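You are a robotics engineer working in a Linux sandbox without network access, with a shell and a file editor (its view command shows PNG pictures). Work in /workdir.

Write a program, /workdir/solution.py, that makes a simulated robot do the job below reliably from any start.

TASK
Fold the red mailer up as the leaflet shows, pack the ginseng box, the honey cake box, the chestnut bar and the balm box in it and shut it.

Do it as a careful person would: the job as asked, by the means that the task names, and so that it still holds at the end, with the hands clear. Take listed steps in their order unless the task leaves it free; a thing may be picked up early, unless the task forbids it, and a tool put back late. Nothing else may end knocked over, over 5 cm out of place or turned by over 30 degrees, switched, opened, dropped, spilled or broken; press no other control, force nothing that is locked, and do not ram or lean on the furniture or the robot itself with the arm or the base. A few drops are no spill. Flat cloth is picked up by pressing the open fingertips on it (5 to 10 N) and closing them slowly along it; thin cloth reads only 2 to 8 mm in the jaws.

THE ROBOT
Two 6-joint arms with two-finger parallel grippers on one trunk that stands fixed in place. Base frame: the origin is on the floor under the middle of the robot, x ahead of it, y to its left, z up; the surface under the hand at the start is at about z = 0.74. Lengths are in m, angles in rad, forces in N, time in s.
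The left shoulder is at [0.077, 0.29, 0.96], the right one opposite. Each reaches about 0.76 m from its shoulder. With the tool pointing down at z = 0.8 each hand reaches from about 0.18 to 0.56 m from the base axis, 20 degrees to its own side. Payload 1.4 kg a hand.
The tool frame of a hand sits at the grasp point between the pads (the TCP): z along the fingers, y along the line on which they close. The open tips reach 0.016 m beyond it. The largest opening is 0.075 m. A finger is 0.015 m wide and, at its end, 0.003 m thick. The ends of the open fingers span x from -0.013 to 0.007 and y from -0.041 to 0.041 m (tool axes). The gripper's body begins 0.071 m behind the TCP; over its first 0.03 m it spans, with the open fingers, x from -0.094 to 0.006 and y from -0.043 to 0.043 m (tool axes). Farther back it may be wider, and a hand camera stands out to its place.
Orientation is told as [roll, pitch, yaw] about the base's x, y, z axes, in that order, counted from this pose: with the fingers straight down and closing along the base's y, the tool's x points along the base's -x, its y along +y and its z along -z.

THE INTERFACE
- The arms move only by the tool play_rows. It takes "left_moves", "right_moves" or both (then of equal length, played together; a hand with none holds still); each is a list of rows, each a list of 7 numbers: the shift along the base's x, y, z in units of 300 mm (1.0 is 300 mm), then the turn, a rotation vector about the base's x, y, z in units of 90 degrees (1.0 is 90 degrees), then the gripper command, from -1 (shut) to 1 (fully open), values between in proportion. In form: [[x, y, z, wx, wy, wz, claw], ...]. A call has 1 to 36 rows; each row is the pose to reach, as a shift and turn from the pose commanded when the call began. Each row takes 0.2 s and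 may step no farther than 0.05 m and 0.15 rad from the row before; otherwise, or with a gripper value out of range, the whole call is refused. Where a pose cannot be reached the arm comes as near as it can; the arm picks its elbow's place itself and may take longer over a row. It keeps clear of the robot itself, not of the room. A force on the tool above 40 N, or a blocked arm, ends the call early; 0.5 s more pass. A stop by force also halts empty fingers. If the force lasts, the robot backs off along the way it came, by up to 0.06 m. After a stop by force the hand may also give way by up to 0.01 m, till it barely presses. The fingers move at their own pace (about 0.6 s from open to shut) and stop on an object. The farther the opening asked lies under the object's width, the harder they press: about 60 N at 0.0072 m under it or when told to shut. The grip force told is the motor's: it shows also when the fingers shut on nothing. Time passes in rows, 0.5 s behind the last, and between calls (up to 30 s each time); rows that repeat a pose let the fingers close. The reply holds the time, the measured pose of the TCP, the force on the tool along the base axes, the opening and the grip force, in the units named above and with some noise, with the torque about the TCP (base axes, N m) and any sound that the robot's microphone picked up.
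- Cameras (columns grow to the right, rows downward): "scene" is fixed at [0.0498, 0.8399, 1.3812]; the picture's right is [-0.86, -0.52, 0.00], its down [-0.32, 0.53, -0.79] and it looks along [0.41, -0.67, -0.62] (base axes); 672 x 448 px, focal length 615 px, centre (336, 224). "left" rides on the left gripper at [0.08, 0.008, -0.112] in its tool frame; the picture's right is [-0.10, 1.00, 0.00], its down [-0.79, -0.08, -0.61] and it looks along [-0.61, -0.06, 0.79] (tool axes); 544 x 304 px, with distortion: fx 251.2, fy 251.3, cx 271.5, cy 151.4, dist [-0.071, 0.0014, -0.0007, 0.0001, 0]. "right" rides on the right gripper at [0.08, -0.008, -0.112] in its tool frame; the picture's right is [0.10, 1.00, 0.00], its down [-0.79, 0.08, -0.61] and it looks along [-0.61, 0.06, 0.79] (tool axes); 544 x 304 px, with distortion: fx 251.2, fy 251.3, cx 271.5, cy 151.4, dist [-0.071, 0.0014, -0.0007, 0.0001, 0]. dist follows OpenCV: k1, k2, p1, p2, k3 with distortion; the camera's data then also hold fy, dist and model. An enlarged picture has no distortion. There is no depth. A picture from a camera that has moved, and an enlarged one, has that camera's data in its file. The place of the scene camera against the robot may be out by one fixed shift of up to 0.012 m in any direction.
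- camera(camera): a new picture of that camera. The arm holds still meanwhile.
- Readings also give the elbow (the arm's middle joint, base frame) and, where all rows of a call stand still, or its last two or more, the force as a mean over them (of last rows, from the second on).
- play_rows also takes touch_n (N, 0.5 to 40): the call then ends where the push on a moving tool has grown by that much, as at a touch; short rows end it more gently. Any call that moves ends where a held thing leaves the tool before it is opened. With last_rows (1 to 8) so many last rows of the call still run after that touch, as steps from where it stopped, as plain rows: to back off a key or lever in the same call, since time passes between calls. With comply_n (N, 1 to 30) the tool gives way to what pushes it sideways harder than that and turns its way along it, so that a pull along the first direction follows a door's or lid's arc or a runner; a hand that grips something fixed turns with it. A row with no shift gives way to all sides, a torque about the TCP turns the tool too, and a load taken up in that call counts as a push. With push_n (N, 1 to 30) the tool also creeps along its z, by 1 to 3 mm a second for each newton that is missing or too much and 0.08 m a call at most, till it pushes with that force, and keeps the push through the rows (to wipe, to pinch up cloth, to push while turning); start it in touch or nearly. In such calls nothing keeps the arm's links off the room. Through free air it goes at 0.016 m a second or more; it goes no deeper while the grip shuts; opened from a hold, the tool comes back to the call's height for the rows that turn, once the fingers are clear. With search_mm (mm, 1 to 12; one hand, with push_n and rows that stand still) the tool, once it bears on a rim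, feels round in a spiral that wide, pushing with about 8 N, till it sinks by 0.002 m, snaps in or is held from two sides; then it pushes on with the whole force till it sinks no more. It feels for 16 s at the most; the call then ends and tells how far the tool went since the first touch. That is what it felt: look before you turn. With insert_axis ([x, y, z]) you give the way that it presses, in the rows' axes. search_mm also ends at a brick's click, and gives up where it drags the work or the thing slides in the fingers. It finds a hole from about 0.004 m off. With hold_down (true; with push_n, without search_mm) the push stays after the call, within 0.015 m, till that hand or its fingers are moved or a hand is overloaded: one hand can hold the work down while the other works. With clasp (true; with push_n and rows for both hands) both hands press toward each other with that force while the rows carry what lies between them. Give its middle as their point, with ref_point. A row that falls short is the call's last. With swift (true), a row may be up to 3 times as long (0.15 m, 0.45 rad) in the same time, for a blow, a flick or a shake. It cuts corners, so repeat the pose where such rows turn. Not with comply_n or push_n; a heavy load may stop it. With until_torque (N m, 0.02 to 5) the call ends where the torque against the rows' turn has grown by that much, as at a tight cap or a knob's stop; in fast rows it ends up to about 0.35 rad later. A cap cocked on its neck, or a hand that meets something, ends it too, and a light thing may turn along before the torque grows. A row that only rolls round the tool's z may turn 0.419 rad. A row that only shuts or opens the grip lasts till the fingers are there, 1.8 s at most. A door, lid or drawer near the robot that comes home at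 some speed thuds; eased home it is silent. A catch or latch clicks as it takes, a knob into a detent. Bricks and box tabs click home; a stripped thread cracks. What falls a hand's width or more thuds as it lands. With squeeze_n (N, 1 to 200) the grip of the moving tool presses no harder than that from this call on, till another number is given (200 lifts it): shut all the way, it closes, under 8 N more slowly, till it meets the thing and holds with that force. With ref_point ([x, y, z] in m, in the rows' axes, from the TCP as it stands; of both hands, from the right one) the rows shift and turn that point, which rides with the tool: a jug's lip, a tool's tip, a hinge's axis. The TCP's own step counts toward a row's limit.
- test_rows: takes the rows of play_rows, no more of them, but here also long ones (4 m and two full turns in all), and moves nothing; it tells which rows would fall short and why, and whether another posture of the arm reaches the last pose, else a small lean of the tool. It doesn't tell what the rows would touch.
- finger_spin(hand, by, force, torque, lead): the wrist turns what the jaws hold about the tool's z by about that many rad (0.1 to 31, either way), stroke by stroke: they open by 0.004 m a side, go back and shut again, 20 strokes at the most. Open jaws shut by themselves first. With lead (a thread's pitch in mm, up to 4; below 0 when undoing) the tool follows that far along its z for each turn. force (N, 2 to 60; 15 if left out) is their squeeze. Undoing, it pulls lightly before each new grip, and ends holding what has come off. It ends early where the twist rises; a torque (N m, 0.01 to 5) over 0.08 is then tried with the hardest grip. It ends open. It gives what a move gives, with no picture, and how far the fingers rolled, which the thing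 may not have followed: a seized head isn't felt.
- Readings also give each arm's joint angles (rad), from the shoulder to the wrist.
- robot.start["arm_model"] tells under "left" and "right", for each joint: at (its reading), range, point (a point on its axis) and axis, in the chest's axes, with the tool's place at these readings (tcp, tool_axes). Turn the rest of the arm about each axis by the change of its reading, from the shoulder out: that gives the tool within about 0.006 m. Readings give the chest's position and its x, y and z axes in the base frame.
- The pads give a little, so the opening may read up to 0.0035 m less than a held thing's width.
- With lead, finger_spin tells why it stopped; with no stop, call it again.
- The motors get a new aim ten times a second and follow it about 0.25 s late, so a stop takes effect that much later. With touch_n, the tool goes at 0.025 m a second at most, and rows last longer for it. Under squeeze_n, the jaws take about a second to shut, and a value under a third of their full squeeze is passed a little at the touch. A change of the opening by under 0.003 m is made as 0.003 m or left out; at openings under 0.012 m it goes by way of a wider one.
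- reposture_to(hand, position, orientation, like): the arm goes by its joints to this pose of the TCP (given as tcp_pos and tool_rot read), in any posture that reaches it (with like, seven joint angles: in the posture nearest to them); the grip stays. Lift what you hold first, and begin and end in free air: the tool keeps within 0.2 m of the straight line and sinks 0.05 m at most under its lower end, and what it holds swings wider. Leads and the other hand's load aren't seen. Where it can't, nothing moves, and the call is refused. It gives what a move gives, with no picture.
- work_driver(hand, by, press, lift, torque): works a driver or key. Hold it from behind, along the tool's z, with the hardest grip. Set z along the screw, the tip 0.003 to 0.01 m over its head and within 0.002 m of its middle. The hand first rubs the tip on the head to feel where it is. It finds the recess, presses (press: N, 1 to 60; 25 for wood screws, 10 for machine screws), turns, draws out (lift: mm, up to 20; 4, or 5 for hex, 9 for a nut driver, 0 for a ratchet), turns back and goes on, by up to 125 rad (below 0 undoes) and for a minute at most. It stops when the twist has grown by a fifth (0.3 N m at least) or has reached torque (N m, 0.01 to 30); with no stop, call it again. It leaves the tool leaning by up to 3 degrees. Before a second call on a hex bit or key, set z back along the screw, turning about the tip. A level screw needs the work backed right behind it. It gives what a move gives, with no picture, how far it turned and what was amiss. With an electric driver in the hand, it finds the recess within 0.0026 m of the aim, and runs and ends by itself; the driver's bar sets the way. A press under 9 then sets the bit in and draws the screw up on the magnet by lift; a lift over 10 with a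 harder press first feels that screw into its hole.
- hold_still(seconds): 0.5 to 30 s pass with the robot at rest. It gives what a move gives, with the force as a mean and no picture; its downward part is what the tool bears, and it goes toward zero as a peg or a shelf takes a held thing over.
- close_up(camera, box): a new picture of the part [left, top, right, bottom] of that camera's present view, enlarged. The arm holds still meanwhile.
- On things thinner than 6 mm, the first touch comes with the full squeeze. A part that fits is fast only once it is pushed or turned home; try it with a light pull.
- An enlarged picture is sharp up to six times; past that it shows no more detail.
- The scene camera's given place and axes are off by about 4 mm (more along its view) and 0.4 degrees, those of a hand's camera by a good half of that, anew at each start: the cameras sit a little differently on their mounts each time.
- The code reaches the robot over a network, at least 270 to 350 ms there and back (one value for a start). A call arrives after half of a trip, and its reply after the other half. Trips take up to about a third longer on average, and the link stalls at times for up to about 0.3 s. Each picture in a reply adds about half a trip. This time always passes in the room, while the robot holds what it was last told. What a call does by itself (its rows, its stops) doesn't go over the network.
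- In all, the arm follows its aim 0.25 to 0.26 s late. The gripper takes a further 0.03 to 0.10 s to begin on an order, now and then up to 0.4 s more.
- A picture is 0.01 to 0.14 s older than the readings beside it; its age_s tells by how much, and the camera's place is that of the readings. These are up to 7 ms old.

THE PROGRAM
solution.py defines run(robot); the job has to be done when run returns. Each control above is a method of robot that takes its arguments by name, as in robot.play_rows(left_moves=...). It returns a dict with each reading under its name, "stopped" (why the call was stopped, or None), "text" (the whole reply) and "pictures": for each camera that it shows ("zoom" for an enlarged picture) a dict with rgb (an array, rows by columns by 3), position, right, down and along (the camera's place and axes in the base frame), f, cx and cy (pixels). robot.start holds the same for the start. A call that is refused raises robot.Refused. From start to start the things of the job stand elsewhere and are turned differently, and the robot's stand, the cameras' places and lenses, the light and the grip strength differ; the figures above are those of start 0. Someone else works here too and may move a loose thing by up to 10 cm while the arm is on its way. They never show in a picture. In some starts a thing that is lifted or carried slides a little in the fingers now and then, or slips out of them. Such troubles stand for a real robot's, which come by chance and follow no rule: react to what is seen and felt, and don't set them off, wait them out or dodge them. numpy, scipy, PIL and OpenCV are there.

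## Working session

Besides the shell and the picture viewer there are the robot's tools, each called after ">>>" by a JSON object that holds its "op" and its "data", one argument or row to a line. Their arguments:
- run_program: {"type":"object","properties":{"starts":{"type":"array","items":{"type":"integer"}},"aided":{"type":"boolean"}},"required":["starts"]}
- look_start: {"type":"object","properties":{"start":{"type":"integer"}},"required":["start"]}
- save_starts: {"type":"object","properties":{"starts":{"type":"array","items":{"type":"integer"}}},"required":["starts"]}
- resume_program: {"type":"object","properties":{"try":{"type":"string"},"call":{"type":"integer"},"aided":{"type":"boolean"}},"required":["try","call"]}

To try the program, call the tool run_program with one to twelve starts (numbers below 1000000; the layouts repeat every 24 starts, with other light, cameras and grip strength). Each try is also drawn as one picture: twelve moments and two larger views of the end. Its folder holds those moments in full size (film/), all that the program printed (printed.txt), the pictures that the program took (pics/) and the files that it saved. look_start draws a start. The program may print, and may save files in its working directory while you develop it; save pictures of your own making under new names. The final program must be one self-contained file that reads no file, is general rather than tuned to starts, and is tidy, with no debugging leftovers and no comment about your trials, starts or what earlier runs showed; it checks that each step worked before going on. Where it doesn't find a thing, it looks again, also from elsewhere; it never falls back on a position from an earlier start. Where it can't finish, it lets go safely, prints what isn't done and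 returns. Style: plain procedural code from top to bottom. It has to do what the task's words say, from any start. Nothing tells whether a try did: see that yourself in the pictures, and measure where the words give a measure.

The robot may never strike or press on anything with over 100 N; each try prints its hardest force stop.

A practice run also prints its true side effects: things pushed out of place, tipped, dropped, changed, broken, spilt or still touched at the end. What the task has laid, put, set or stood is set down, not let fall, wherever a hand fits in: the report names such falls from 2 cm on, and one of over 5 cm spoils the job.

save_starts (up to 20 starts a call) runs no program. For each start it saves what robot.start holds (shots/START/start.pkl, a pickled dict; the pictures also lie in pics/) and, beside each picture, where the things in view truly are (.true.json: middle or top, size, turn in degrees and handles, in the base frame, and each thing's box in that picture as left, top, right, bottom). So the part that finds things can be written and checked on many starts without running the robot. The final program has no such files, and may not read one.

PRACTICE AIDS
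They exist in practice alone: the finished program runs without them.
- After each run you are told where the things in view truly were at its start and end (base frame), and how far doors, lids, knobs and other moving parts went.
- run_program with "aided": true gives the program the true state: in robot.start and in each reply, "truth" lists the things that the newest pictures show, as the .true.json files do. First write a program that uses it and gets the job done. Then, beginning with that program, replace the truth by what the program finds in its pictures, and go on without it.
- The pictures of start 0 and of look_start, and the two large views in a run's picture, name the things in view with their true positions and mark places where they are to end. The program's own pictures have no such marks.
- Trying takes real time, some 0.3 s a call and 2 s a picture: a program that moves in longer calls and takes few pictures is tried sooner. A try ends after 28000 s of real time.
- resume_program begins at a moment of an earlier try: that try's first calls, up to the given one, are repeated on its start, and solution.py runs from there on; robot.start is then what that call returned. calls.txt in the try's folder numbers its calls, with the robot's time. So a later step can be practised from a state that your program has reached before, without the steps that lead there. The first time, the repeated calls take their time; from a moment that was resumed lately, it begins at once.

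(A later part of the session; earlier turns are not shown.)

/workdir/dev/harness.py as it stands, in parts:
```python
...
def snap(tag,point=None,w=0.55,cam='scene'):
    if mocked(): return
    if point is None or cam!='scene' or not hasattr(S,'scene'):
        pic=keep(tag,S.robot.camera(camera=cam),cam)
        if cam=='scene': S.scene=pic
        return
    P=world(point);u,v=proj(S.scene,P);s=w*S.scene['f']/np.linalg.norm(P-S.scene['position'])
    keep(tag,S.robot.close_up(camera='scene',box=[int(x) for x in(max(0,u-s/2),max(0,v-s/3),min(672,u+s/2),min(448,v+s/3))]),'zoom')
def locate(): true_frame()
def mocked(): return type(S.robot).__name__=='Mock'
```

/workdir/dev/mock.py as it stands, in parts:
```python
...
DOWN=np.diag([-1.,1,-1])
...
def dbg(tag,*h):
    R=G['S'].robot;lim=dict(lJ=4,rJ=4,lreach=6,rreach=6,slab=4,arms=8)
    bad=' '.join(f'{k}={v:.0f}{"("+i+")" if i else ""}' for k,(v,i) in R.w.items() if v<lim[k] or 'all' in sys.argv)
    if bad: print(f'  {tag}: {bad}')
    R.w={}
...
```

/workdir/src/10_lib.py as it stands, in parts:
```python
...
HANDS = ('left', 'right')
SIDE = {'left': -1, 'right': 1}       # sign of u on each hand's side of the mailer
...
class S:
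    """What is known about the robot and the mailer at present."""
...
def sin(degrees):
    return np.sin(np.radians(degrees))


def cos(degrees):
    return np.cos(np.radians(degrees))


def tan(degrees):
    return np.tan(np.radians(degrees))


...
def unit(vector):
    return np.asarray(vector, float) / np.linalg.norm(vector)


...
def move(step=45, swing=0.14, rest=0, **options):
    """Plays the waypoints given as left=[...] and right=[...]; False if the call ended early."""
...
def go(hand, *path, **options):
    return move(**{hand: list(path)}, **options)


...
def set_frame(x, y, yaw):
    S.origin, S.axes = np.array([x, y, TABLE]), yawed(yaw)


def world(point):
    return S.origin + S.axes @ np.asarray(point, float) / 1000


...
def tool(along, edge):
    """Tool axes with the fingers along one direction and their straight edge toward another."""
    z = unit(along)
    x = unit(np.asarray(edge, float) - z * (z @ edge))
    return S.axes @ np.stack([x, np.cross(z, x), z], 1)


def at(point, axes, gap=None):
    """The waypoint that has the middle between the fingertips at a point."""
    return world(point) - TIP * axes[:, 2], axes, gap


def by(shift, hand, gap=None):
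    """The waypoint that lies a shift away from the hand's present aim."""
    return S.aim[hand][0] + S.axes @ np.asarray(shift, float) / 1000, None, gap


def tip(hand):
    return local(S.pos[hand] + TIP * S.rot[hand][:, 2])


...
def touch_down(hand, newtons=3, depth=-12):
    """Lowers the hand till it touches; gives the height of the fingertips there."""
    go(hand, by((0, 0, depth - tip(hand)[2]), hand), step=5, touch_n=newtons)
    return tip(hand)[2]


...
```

```bash
cd /workdir && ls && cat b.sh && cat src/10_lib.py
```

```text
__pycache__
b.sh
dev
mk.sh
pics
runs
shots
solution.py
src
start0
tmp
#!/bin/bash
cd /workdir; cat src/*.py dev/harness.py "$@" > solution.py; python3 -m py_compile solution.py
import numpy as np
import cv2
from scipy.spatial.transform import Rotation

HANDS = ('left', 'right')
SIDE = {'left': -1, 'right': 1}       # sign of u on each hand's side of the mailer
DOWN = np.diag([-1., 1., -1.])        # tool axes at roll = pitch = yaw = 0
TABLE = 0.74
TIP = 0.016                           # fingertips beyond the TCP
GIVE = 2.9                            # mm that a fingertip yields sideways per newton


class S:
    """What is known about the robot and the mailer at present."""
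    robot = reply = None
    pos, rot, force, gap = {}, {}, {}, {}     # measured
    aim = {}                                  # commanded (position, axes, opening)
    origin = axes = None                      # the mailer's frame


class Failed(Exception):
    """A step that could not be brought to an end."""


def sin(degrees):
    return np.sin(np.radians(degrees))


def cos(degrees):
    return np.cos(np.radians(degrees))


def tan(degrees):
    return np.tan(np.radians(degrees))


def turn(vector):
    return Rotation.from_rotvec(vector).as_matrix()


def yawed(degrees):
    return turn([0, 0, np.radians(degrees)])


def rotvec(matrix):
    return Rotation.from_matrix(matrix).as_rotvec()


def unit(vector):
    return np.asarray(vector, float) / np.linalg.norm(vector)


# ---------------------------------------------------------------- moving

def note(reply):
    S.reply = reply
    for hand in HANDS:
        if hand + '_tcp_pos' in reply:
            S.pos[hand] = np.array(reply[hand + '_tcp_pos'])
            S.rot[hand] = Rotation.from_euler('xyz', reply[hand + '_tool_rot']).as_matrix() @ DOWN
            S.force[hand] = np.array(reply[hand + '_ft_force'])
            S.gap[hand] = reply[hand + '_opening'] * 1000
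    return reply


def aim_here(hand):
    S.aim[hand] = (S.pos[hand], S.rot[hand], S.aim[hand][2])


def make_rows(paths, step, swing):
    """Cuts the hands' waypoints into equally many short steps."""
    rows = {hand: [S.aim[hand]] for hand in paths}
    for i in range(max(map(len, paths.values()))):
        legs, count = {}, 1
        for hand, path in paths.items():
            start = rows[hand][-1]
            goal = [a if b is None else b for a, b in zip(start, path[min(i, len(path) - 1)])]
            shift, spin = goal[0] - start[0], rotvec(goal[1] @ start[1].T)
            legs[hand] = start, shift, spin, goal[2] - start[2]
            count = max(count, int(np.ceil(max(np.linalg.norm(shift) * 1000 / step, np.linalg.norm(spin) / swing))))
        for hand, (start, shift, spin, widen) in legs.items():
            for s in np.arange(1, count + 1) / count:
                rows[hand].append((start[0] + shift * s, turn(spin * s) @ start[1], start[2] + widen * s))
    return {hand: poses[1:] for hand, poses in rows.items()}


def move(step=45, swing=0.14, rest=0, **options):
    """Plays the waypoints given as left=[...] and right=[...]; False if the call ended early."""
    rows = make_rows({hand: options.pop(hand) for hand in HANDS if hand in options}, step, swing)
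    rows = {hand: poses + poses[-1:] * rest for hand, poses in rows.items()}
    done, total = 0, len(next(iter(rows.values())))
    while done < total:
        count = min(36, total - done)
        for hand, poses in rows.items():
            turns = [np.linalg.norm(rotvec(axes @ S.aim[hand][1].T)) for _, axes, _ in poses[done:done + count]]
            count = next((i for i, angle in enumerate(turns) if angle > 2.9), count)
        moves = {hand + '_moves': [[*((p - S.aim[hand][0]) / 0.3).tolist(),
                                    *(rotvec(axes @ S.aim[hand][1].T) / (np.pi / 2)).tolist(),
                                    float(np.clip(gap / 37.5 - 1, -1, 1))]
                                   for p, axes, gap in poses[done:done + count]] for hand, poses in rows.items()}
        reply = note(S.robot.play_rows(**moves, **options))
        done += count
        early = bool(reply['stopped']) or 'out of reach' in reply['text']
        for hand, poses in rows.items():
            S.aim[hand] = poses[done - 1]
            if early or 'push_n' in options:
                aim_here(hand)
        if early:
            return False
    return True


def go(hand, *path, **options):
    return move(**{hand: list(path)}, **options)


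def wait(seconds):
    note(S.robot.hold_still(seconds=seconds))


def jaws(hand, gap, **options):
    return go(hand, (None, None, gap), **options)


# ---------------------------------------------------------------- the mailer's frame
# Millimetres from the middle of the base: u to the right, v toward the lid, z up from the table.

def set_frame(x, y, yaw):
    S.origin, S.axes = np.array([x, y, TABLE]), yawed(yaw)


def world(point):
    return S.origin + S.axes @ np.asarray(point, float) / 1000


def local(position):
    return S.axes.T @ (position - S.origin) * 1000


def tool(along, edge):
    """Tool axes with the fingers along one direction and their straight edge toward another."""
    z = unit(along)
    x = unit(np.asarray(edge, float) - z * (z @ edge))
    return S.axes @ np.stack([x, np.cross(z, x), z], 1)


def at(point, axes, gap=None):
    """The waypoint that has the middle between the fingertips at a point."""
    return world(point) - TIP * axes[:, 2], axes, gap


def by(shift, hand, gap=None):
    """The waypoint that lies a shift away from the hand's present aim."""
    return S.aim[hand][0] + S.axes @ np.asarray(shift, float) / 1000, None, gap


def tip(hand):
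    return local(S.pos[hand] + TIP * S.rot[hand][:, 2])


def lag(hand):
    """How far the fingertips stay behind their aim."""
    return local(S.aim[hand][0] + TIP * S.aim[hand][1][:, 2]) - tip(hand)


def touch_down(hand, newtons=3, depth=-12):
    """Lowers the hand till it touches; gives the height of the fingertips there."""
    go(hand, by((0, 0, depth - tip(hand)[2]), hand), step=5, touch_n=newtons)
    return tip(hand)[2]


def hold_down(hand, newtons=26, pull=(0, 0, 0)):
    """Presses on the card below the hand, and keeps pressing till the hand is moved."""
    touch_down(hand, 4)
    go(hand, by((0, 0, 0), hand), by((0, 0, 0), hand), by((0, 0, 0), hand), by(pull, hand), step=4, rest=2,
       push_n=newtons, hold_down=True)
```

```bash
cd /workdir && cat src/30_fold.py && cat dev/harness.py && cat dev/r1.py && cat dev/mock.py && cat tmp/l.sh
```

```text
# ---------------------------------------------------------------- folding

def park(hand, gap=None):
    """The waypoint at which a hand is out of the way on its own side."""
    return np.array([0.30, -0.36 * SIDE[hand], 0.98]), DOWN, gap


def drag_to(x, y, yaw):
    """Slides the flat blank to a new place under the fingertips of both hands."""
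    spots = {hand: (SIDE[hand] * 90, 0) for hand in HANDS}
    axes = {hand: tool((-0.15 * SIDE[hand], 0, -1), (0, -1, 0)) for hand in HANDS}
    move(**{hand: [at((*spots[hand], 60), axes[hand], 0), at((*spots[hand], 14), axes[hand])] for hand in HANDS})
    level = {hand: touch_down(hand) for hand in HANDS}
    start = np.array([*S.origin[:2], np.degrees(np.arctan2(S.axes[1, 0], S.axes[0, 0]))])
    paths = {hand: [] for hand in HANDS}
    for s in np.linspace(0, 1, 6):
        set_frame(*(start + s * ((x, y, yaw) - start)))
        for hand in HANDS:
            paths[hand].append(at((*spots[hand], level[hand] - 5), axes[hand]))
    move(**paths, step=15)
    dbg('dragged', *HANDS)
    move(**{hand: [by((0, 0, 50), hand)] for hand in HANDS})


def fold_front_wall():
    u = -35
    upright = tool((0.35, tan(4), -1), (-1, 0, 0))
    leaning = tool((0.35, tan(16), -1), (-1, 0, 0))
    hold = tool((-0.35, -0.1, -1), (0.8, -0.6, 0))

    def arc(angle, radius, ahead=0, up=0, axes=leaning):
        return at((u, -66.5 - radius * cos(angle) + ahead, level + radius * sin(angle) + up), axes)

    move(left=[at((u - 30, -150, 60), upright, 0), at((u, -147, 14), upright)],
         right=[at((30, 52, 60), hold, 0), at((5, 52, 14), hold)])
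    hold_down('right', 27, (0, -9, 0))
    dbg('hold', 'right')
    level = touch_down('left', 2.5)
    dbg('table', 'left')
    go('left', arc(0, 66, 23, -0.3, upright), step=7)
    dbg('edge', 'left')
    for angles in ((3, 6), (9, 12), (20, 30), (45, 60)):
        go('left', *[arc(a, 66, 23, min(a, 3), upright) for a in angles], step=5)
        dbg(f'carry{angles[-1]}', 'left')
    go('left', arc(60, 70, -15, 6, upright), arc(30, 85), arc(4, 78), step=20)
    dbg('released', 'left')
    go('left', arc(22, 63, -2, -19), *[arc(a, 63, 10 + a / 10, -19) for a in (30, 45, 60)], arc(75, 47, 14), arc(90, 48, 14), step=12)
    dbg('up', 'left')
    go('left', *[arc(a, 50, 14 * sin(a), 2) for a in (105, 120, 135)], step=12)
    dbg('135', 'left')
    go('right', by((10, 10, 40), 'right'), park('right'))
    dbg('free', 'left')
    go('left', arc(150, 50, 3, 2), arc(165, 50, 0, 0), arc(172, 50, 0, -1), step=8)
    dbg('flat', 'left')
    snap('flat', (0, 0, 30))
    go('left', *[arc(a, 52, 0, 4) for a in (160, 140, 120, 100, 80)], arc(75, 90), step=20)
    dbg('rest', 'left')
    snap('rest', (0, 0, 30))

# ---------------- dev harness
import pickle,builtins,time
np.set_printoptions(precision=1,suppress=True,linewidth=200)
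_LOG=open('log.txt','w')
def print(*a): builtins.print(*a,file=_LOG);_LOG.flush()
S.truth={};S.n=0
_note=note
def note(r):
    for t in r.get('truth',[]): S.truth[t['name']]=t
    if r.get('stopped') and 'changed by as much' not in r['stopped']: print('   !!',r['stopped'][:140])
    for l in r.get('text','').split('\n'):
        if 'out of reach' in l or 'sound' in l.lower() or 'heard' in l.lower(): print('   !!',l[:200])
    return _note(r)
def start(robot):
    S.robot=robot;note(robot.start)
    for h in HANDS: S.aim[h]=(S.pos[h],S.rot[h],S.gap[h] if S.gap[h]>4 else 0)
def true_frame():
    m=S.truth['red mailer'];set_frame(*m['centre'][:2],m['yaw'])
def now(n): return S.truth['red mailer '+n]['now']
def ang():
    t={x['name']:x for x in S.reply.get('truth',[])};m=S.truth['red mailer']
    return ' '.join(f"{''.join(w[0] for w in n.split()[2:])}={x['now']:.0f}" for n,x in sorted(t.items()) if 'now' in x and abs(x['now'])>0.9)+f" |M{np.round(local(np.array(m['centre'])),0)} {m['yaw']:.0f}"+(f" tilt{m['tilt']}" if m['tilt'] else '')
def dbg(tag,*hs):
    print(f"{tag} t={S.reply.get('t')}",' '.join(f"{h[0]}{np.round(tip(h))} lag{np.round(lag(h))} F{np.round(S.axes.T@S.force[h],1)}"+(f" o{S.gap[h]:.1f}" if S.gap[h]>1 else '') for h in hs).replace('. ',' ').replace('.]',']').replace('  ',' '),ang())
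def proj(c,P):
    d=np.asarray(P,float)-c['position'];z=d@c['along'];return c['cx']+c['f']*(d@c['right'])/z,c['cy']+c['f']*(d@c['down'])/z
def keep(tag,r,key):
    for t in r.get('truth',[]): S.truth[t['name']]=t
    S.reply=dict(S.reply,truth=r.get('truth',[]))
    S.n+=1;pic=r['pictures'][key]
    pickle.dump(dict(tag=tag,pic=pic,p=dict(S.pos),R=dict(S.rot),o=dict(S.gap),truth=dict(S.truth)),open(f'k{S.n:03d}_{tag}.pkl','wb'))
    return pic
def snap(tag,point=None,w=0.55,cam='scene'):
    if mocked(): return
    if point is None or cam!='scene' or not hasattr(S,'scene'):
        pic=keep(tag,S.robot.camera(camera=cam),cam)
        if cam=='scene': S.scene=pic
        return
    P=world(point);u,v=proj(S.scene,P);s=w*S.scene['f']/np.linalg.norm(P-S.scene['position'])
    keep(tag,S.robot.close_up(camera='scene',box=[int(x) for x in(max(0,u-s/2),max(0,v-s/3),min(672,u+s/2),min(448,v+s/3))]),'zoom')
def locate(): true_frame()
def mocked(): return type(S.robot).__name__=='Mock'
def run(robot):
    start(robot);locate();snap('s')
    drag_to(0.41,-0.04,-105) if not mocked() else drag_to(*robot.m)
    locate();dbg('located')
    fold_front_wall()
"""dry run: python3 dev/mock.py x y yaw  -> reach margins / arm gaps of solution.py per dbg tag"""
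import sys,os,numpy as np
os.chdir('/workdir/tmp')
G={};exec(open('/workdir/solution.py').read(),G);K={'np':np};exec(open('/workdir/dev/kin.py').read(),K);exec(open('/workdir/dev/coll.py').read(),K)
from scipy.spatial.transform import Rotation as Rot
DOWN=np.diag([-1.,1,-1])
class Mock:
    mock=1
    class Refused(Exception): pass
    def __init__(s,x,y,yaw):
        s.p={'left':np.array([.31,.2,.97]),'right':np.array([.34,-.2,.95])};s.R={h:DOWN for h in s.p};s.o={h:.075 for h in s.p};s.t=0;s.m=(x,y,yaw);s.w={};s.start=s.rep()
    def rep(s,stop=None):
        r={'t':round(s.t),'stopped':stop,'text':'','truth':[dict(name='red mailer',centre=[*s.m[:2],.741],yaw=s.m[2],tilt=0)]}
        for h in s.p: r.update({h+'_tcp_pos':s.p[h],h+'_tool_rot':Rot.from_matrix(s.R[h]@DOWN.T).as_euler('xyz'),h+'_ft_force':np.zeros(3),h+'_opening':s.o[h],h+'_torque':np.zeros(3)})
        return r
    def rec(s,k,v,info=''):
        if k not in s.w or v<s.w[k][0]: s.w[k]=(v,info)
    def check(s):
        C={}
        for h in s.p:
            q,_,sp=K['ik'](h,s.p[h],s.R[h]);L=K['LIM'];m=np.minimum(q-L[:,0],L[:,1]-q)
            s.rec(h[0]+'J',np.degrees(m.min()),f'j{m.argmin()+1}');s.rec(h[0]+'reach',sp*1e3);C[h]=K['caps'](h,s.p[h],s.R[h])
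            for i,r in ((2,.066),(3,.044),(4,.04),(5,.018)):
                for P in C[h][i]: s.rec('slab',(np.hypot(max(P[0]-.161,0),max(P[2]-.876,0))-r)*1e3,h[0]+str(i))
        r=[.06,.075,.072,.046,.04,.018,.012]
        for i in range(7):
            for j in range(7): s.rec('arms',(K["segd"](*C["left"][i],*C["right"][j])-r[i]-r[j]+(.03 if max(i,j)<2 else 0))*1e3,f'{i}{j}')
    def play_rows(s,touch_n=None,**k):
        b={h:(s.p[h],s.R[h]) for h in s.p};hs=[h for h in s.p if h+'_moves' in k];s.t+=.85
        for i in range(len(k[hs[0]+'_moves'])):
            s.t+=.2
            for h in hs:
                w=np.array(k[h+'_moves'][i]);s.p[h]=b[h][0]+w[:3]*.3;s.R[h]=Rot.from_rotvec(w[3:6]*np.pi/2).as_matrix()@b[h][1];s.o[h]=(w[6]+1)*.0375
            s.check()
            if touch_n and any((s.p[h]+.016*s.R[h][:,2])[2]<.743 for h in hs): return s.rep('changed by as much')
        return s.rep()
    def hold_still(s,seconds): s.t+=seconds;return s.rep()
def dbg(tag,*h):
    R=G['S'].robot;lim=dict(lJ=4,rJ=4,lreach=6,rreach=6,slab=4,arms=8)
    bad=' '.join(f'{k}={v:.0f}{"("+i+")" if i else ""}' for k,(v,i) in R.w.items() if v<lim[k] or 'all' in sys.argv)
    if bad: print(f'  {tag}: {bad}')
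    R.w={}
G['dbg']=dbg;G['print']=lambda *a:None
poses=[(.40,-.04,-105),(.37,-.08,-105),(.42,0,-105)] if len(sys.argv)<4 else [tuple(map(float,sys.argv[1:4]))]
for m in poses:
    print(m);R=Mock(*m);G['run'](R);dbg('end');print('  time',round(R.t))
#!/bin/bash
# logs of the newest run (or given prefix)
cd /workdir; p=${1:-$(ls runs | tail -1 | cut -c1-3)}
for d in runs/${p}*; do echo "== $d"; cut -c1-190 $d/log.txt | grep -E "${2:-.}"; grep -A8 Traceback $d/printed.txt | tail -8; done
```

View /workdir/start0/pics/000_scene.png

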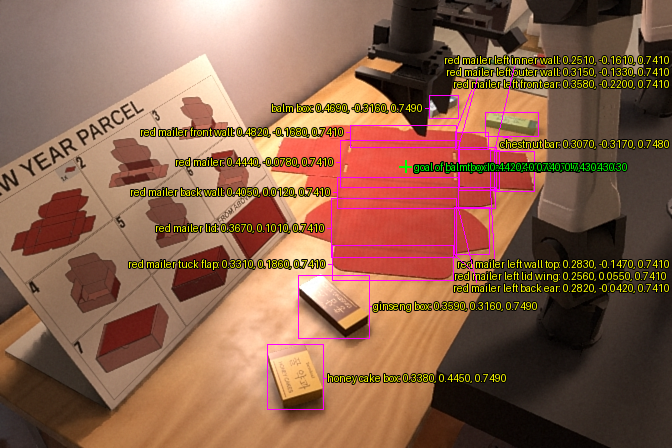

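```bash
cd /workdir && cat dev/which.py dev/kin.py dev/coll.py && cat > src/30_fold.py <<'EOF'


# ---------------------------------------------------------------- folding

def park(hand, gap=None):
    """The waypoint at which a hand is out of the way on its own side."""
    return np.array([0.30, -0.36 * SIDE[hand], 0.98]), DOWN, gap


def drag_to(x, y, yaw):
    """Slides the flat blank to a new place under the fingertips of both hands."""
    spots = {hand: (SIDE[hand] * 90, 0) for hand in HANDS}
    axes = {hand: tool((-0.15 * SIDE[hand], 0, -1), (0, -1, 0)) for hand in HANDS}
    move(**{hand: [at((*spots[hand], 60), axes[hand], 0), at((*spots[hand], 14), axes[hand])] for hand in HANDS})
    level = {hand: touch_down(hand) for hand in HANDS}
    start = np.array([*S.origin[:2], np.degrees(np.arctan2(S.axes[1, 0], S.axes[0, 0]))])
    move(**{hand: [at((*spots[hand], level[hand] - 2), axes[hand])] for hand in HANDS})
    paths = {hand: [] for hand in HANDS}
    for s in (0, 0, 0.2, 0.4, 0.6, 0.8, 1):
        set_frame(*(start + s * ((x, y, yaw) - start)))
        for hand in HANDS:
            paths[hand].append(at((*spots[hand], level[hand] - 2), axes[hand]))
    for hand, path in paths.items():
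        path.append((path[-1][0] + 0.010 * unit(path[-1][0] - path[-2][0]), None, None))
    move(**paths, step=6, push_n=8, insert_axis=[0, 0, -1])
    dbg('dragged', *HANDS)
    move(**{hand: [by((0, 0, 50), hand)] for hand in HANDS})


def fold_front_wall():
    u = -35
    upright = tool((0.35, tan(TILT), -1), (-1, 0, 0))
    leaning = tool((0.35, tan(16), -1), (-1, 0, 0))
    hold = tool((-0.35, -0.1, -1), (0.8, -0.6, 0))

    def arc(angle, radius, ahead=0, up=0, axes=leaning):
        return at((u, -66.5 - radius * cos(angle) + ahead, level + radius * sin(angle) + up), axes)

    move(left=[at((u - 30, -150, 60), upright, 0), at((u, -146, 14), upright)],
         right=[at((30, 56, 60), hold, 0), at((5, 56, 14), hold)])
    touch_down('right', 3)
    level = touch_down('left', 2.5)
    go('left', by((0, 0, -2), 'left'))
    dbg('table', *HANDS)
    go('right', by((0, 0, -2), 'right'), by((0, 0, -2), 'right'), by((0, -40, -2), 'right'), step=4, push_n=10, insert_axis=[0, 0, -1])
    dbg('pulled', *HANDS)
    go('right', by((0, -6, 0), 'right'), step=4, rest=5, push_n=26, hold_down=True)
    dbg('hold', *HANDS)
    S.origin = world((0, tip('left')[1] + 132.5, 0))
    go('left', arc(0, 66, OVER, -1, upright), step=7)
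    dbg('edge', 'left')
    for angles in ((3, 6), (9, 12), (20, 30), (45, 60)):
        go('left', *[arc(a, 66, OVER, min(a, 3), upright) for a in angles], step=5)
        dbg(f'carry{angles[-1]}', 'left')
    go('left', arc(60, 70, -15, 6, upright), arc(30, 85), arc(4, 78), step=20)
    dbg('released', 'left')
    go('left', arc(22, 63, -2, -19), *[arc(a, 63, 10 + a / 10, -19) for a in (30, 45, 60)], arc(75, 47, 14), arc(90, 48, 14), step=12)
    dbg('up', 'left')
    go('left', *[arc(a, 50, 14 * sin(a), 2) for a in (105, 120, 135)], step=12)
    dbg('135', 'left')
    go('right', by((10, 10, 40), 'right'), park('right'))
    dbg('free', 'left')
    go('left', arc(150, 50, 3, 2), arc(165, 50, 0, 0), arc(172, 50, 0, -1), step=8)
    dbg('flat', 'left')
    snap('flat', (0, 0, 30))
    go('left', *[arc(a, 52, 0, 4) for a in (160, 140, 120, 100, 80)], arc(75, 90), step=20)
    dbg('rest', 'left')
    snap('rest', (0, 0, 30))
EOF
cat > dev/r1.py <<'EOF'
TILT,OVER=14,24
def run(robot):
    start(robot);locate();snap('s')
    drag_to(0.425,-0.04,-105) if not mocked() else drag_to(*robot.m)
    dbg('off');locate()
    fold_front_wall()
EOF
./b.sh dev/r1.py && python3 dev/mock.py 0.425 -0.04 -105
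```

```text
LAY={0: (0.444, -0.078, 23), 1: (0.386, -0.005, -101), 2: (0.298, -0.003, -77), 3: (0.404, 0.015, -120), 4: (0.437, 0.072, -101), 5: (0.389, 0.006, -77), 6: (0.454, -0.11, -108), 7: (0.368, 0.07, -109), 8: (0.316, 0.038, -99), 9: (0.415, -0.005, -101), 10: (0.379, -0.14, -61), 11: (0.357, 0.045, -99), 12: (0.324, -0.07, -90), 13: (0.409, -0.024, -96), 14: (0.371, -0.005, -87), 15: (0.431, -0.093, -108), 16: (0.4, -0.083, -106), 17: (0.433, 0.107, -122), 18: (0.317, -0.143, -85), 19: (0.399, 0.034, -106), 20: (0.408, 0.043, -106), 21: (0.476, -0.199, -114), 22: (0.392, -0.242, -74), 23: (0.379, -0.133, -90)}
def which():
    m=S.truth['red mailer'];return min(LAY,key=lambda s:np.hypot(LAY[s][0]-m['centre'][0],LAY[s][1]-m['centre'][1])+abs(LAY[s][2]-m['yaw'])*0.003)
LIM=np.array([[-2.58,3.01],[-1.535,2.059],[0.035,3.054],[-1.535,1.535],[0.035,3.106],[-2.059,2.059]])
def ik(h,p,R):
    """joint angles, joint points, spare reach"""
    s=1. if h=='left' else -1.
    W=np.asarray(p)-0.1663*R[:,2]-0.0439*R[:,0]
    B=np.array([0.06,0.3*s,0.96]);d=W-B
    az=np.arctan2(d[1],d[0]);e=np.array([np.cos(az),np.sin(az),0]);n=np.array([-e[1],e[0],0])
    z=R[:,2];a5=np.arctan2(z@e,z[2])
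    if a5<-np.pi/2+0.6: a5+=2*np.pi
    d5=np.sin(a5)*e+np.cos(a5)*np.array([0,0,1.])
    side=np.arcsin(np.clip(z@n,-1,1))
    P5=W-0.074*d5;r=(P5-B)@e-0.02;zz=P5[2]-B[2];L=np.hypot(r,zz)
    l1,l2=0.264,0.2522
    b=np.arccos(np.clip((L*L-l1*l1-l2*l2)/(2*l1*l2),-1,1))
    q2=np.arctan2(r,zz)-np.arctan2(l2*np.sin(b),l1+l2*np.cos(b))
    q4=b+0.2404;q5=a5-q2-q4
    a6=np.cross(d5,n);y0=np.cross(a6,z)
    roll=np.arctan2(-R[:,0]@y0,-R[:,0]@a6)
    q=np.array([-s*az,q2,q4,q5,np.pi/2+s*side,s*roll])
    E=B+e*(0.02+l1*np.sin(q2))+np.array([0,0,l1*np.cos(q2)])
    return q,(B+0.02*e,E,P5,W),l1+l2-L
def margin(h,p,R):
    q,_,sp=ik(h,p,R)
    return min((q-LIM[:,0]).min(),(LIM[:,1]-q).min(),sp*10)
def segd(a,b,c,d):
    u,v,w=b-a,d-c,a-c;A,B,C,D,E=u@u,u@v,v@v,u@w,v@w
    s=np.clip((B*E-C*D)/max(A*C-B*B,1e-12),0,1);t=np.clip((B*s+E)/max(C,1e-12),0,1);s=np.clip((B*t-D)/max(A,1e-12),0,1)
    return np.linalg.norm(w+s*u-t*v)
def caps(h,p,R):
    q,(B,E,P5,W),_=ik(h,p,R);x,y,z=R.T
    return [(B,E),(E,P5),(P5,W),(W,W+0.05*z),(p-0.1*z-0.07*x,p-0.1*z-0.01*x),(p-0.118*z+0.04*x,p-0.118*z+0.08*x),(p-0.06*z-0.02*x,p+0.005*z)]
(0.425, -0.04, -105.0)<string>:50: RuntimeWarning: invalid value encountered in divide
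Traceback (most recent call last):
  File "/workdir/dev/mock.py", line 46, in <module>
    print(m);R=Mock(*m);G['run'](R);dbg('end');print('  time',round(R.t))
                        ~~~~~~~~^^^
  File "<string>", line 291, in run
  File "<string>", line 201, in drag_to
  File "<string>", line 89, in move
  File "<string>", line 80, in make_rows
ValueError: cannot convert float NaN to integer
```

```bash
cd /workdir && sed -i 's/drag_to(\*robot.m)/drag_to(robot.m[0]+1e-4,*robot.m[1:])/' dev/r1.py && ./b.sh dev/r1.py && python3 dev/mock.py 0.425 -0.04 -105
```

```text
(0.425, -0.04, -105.0)
  time 46
```

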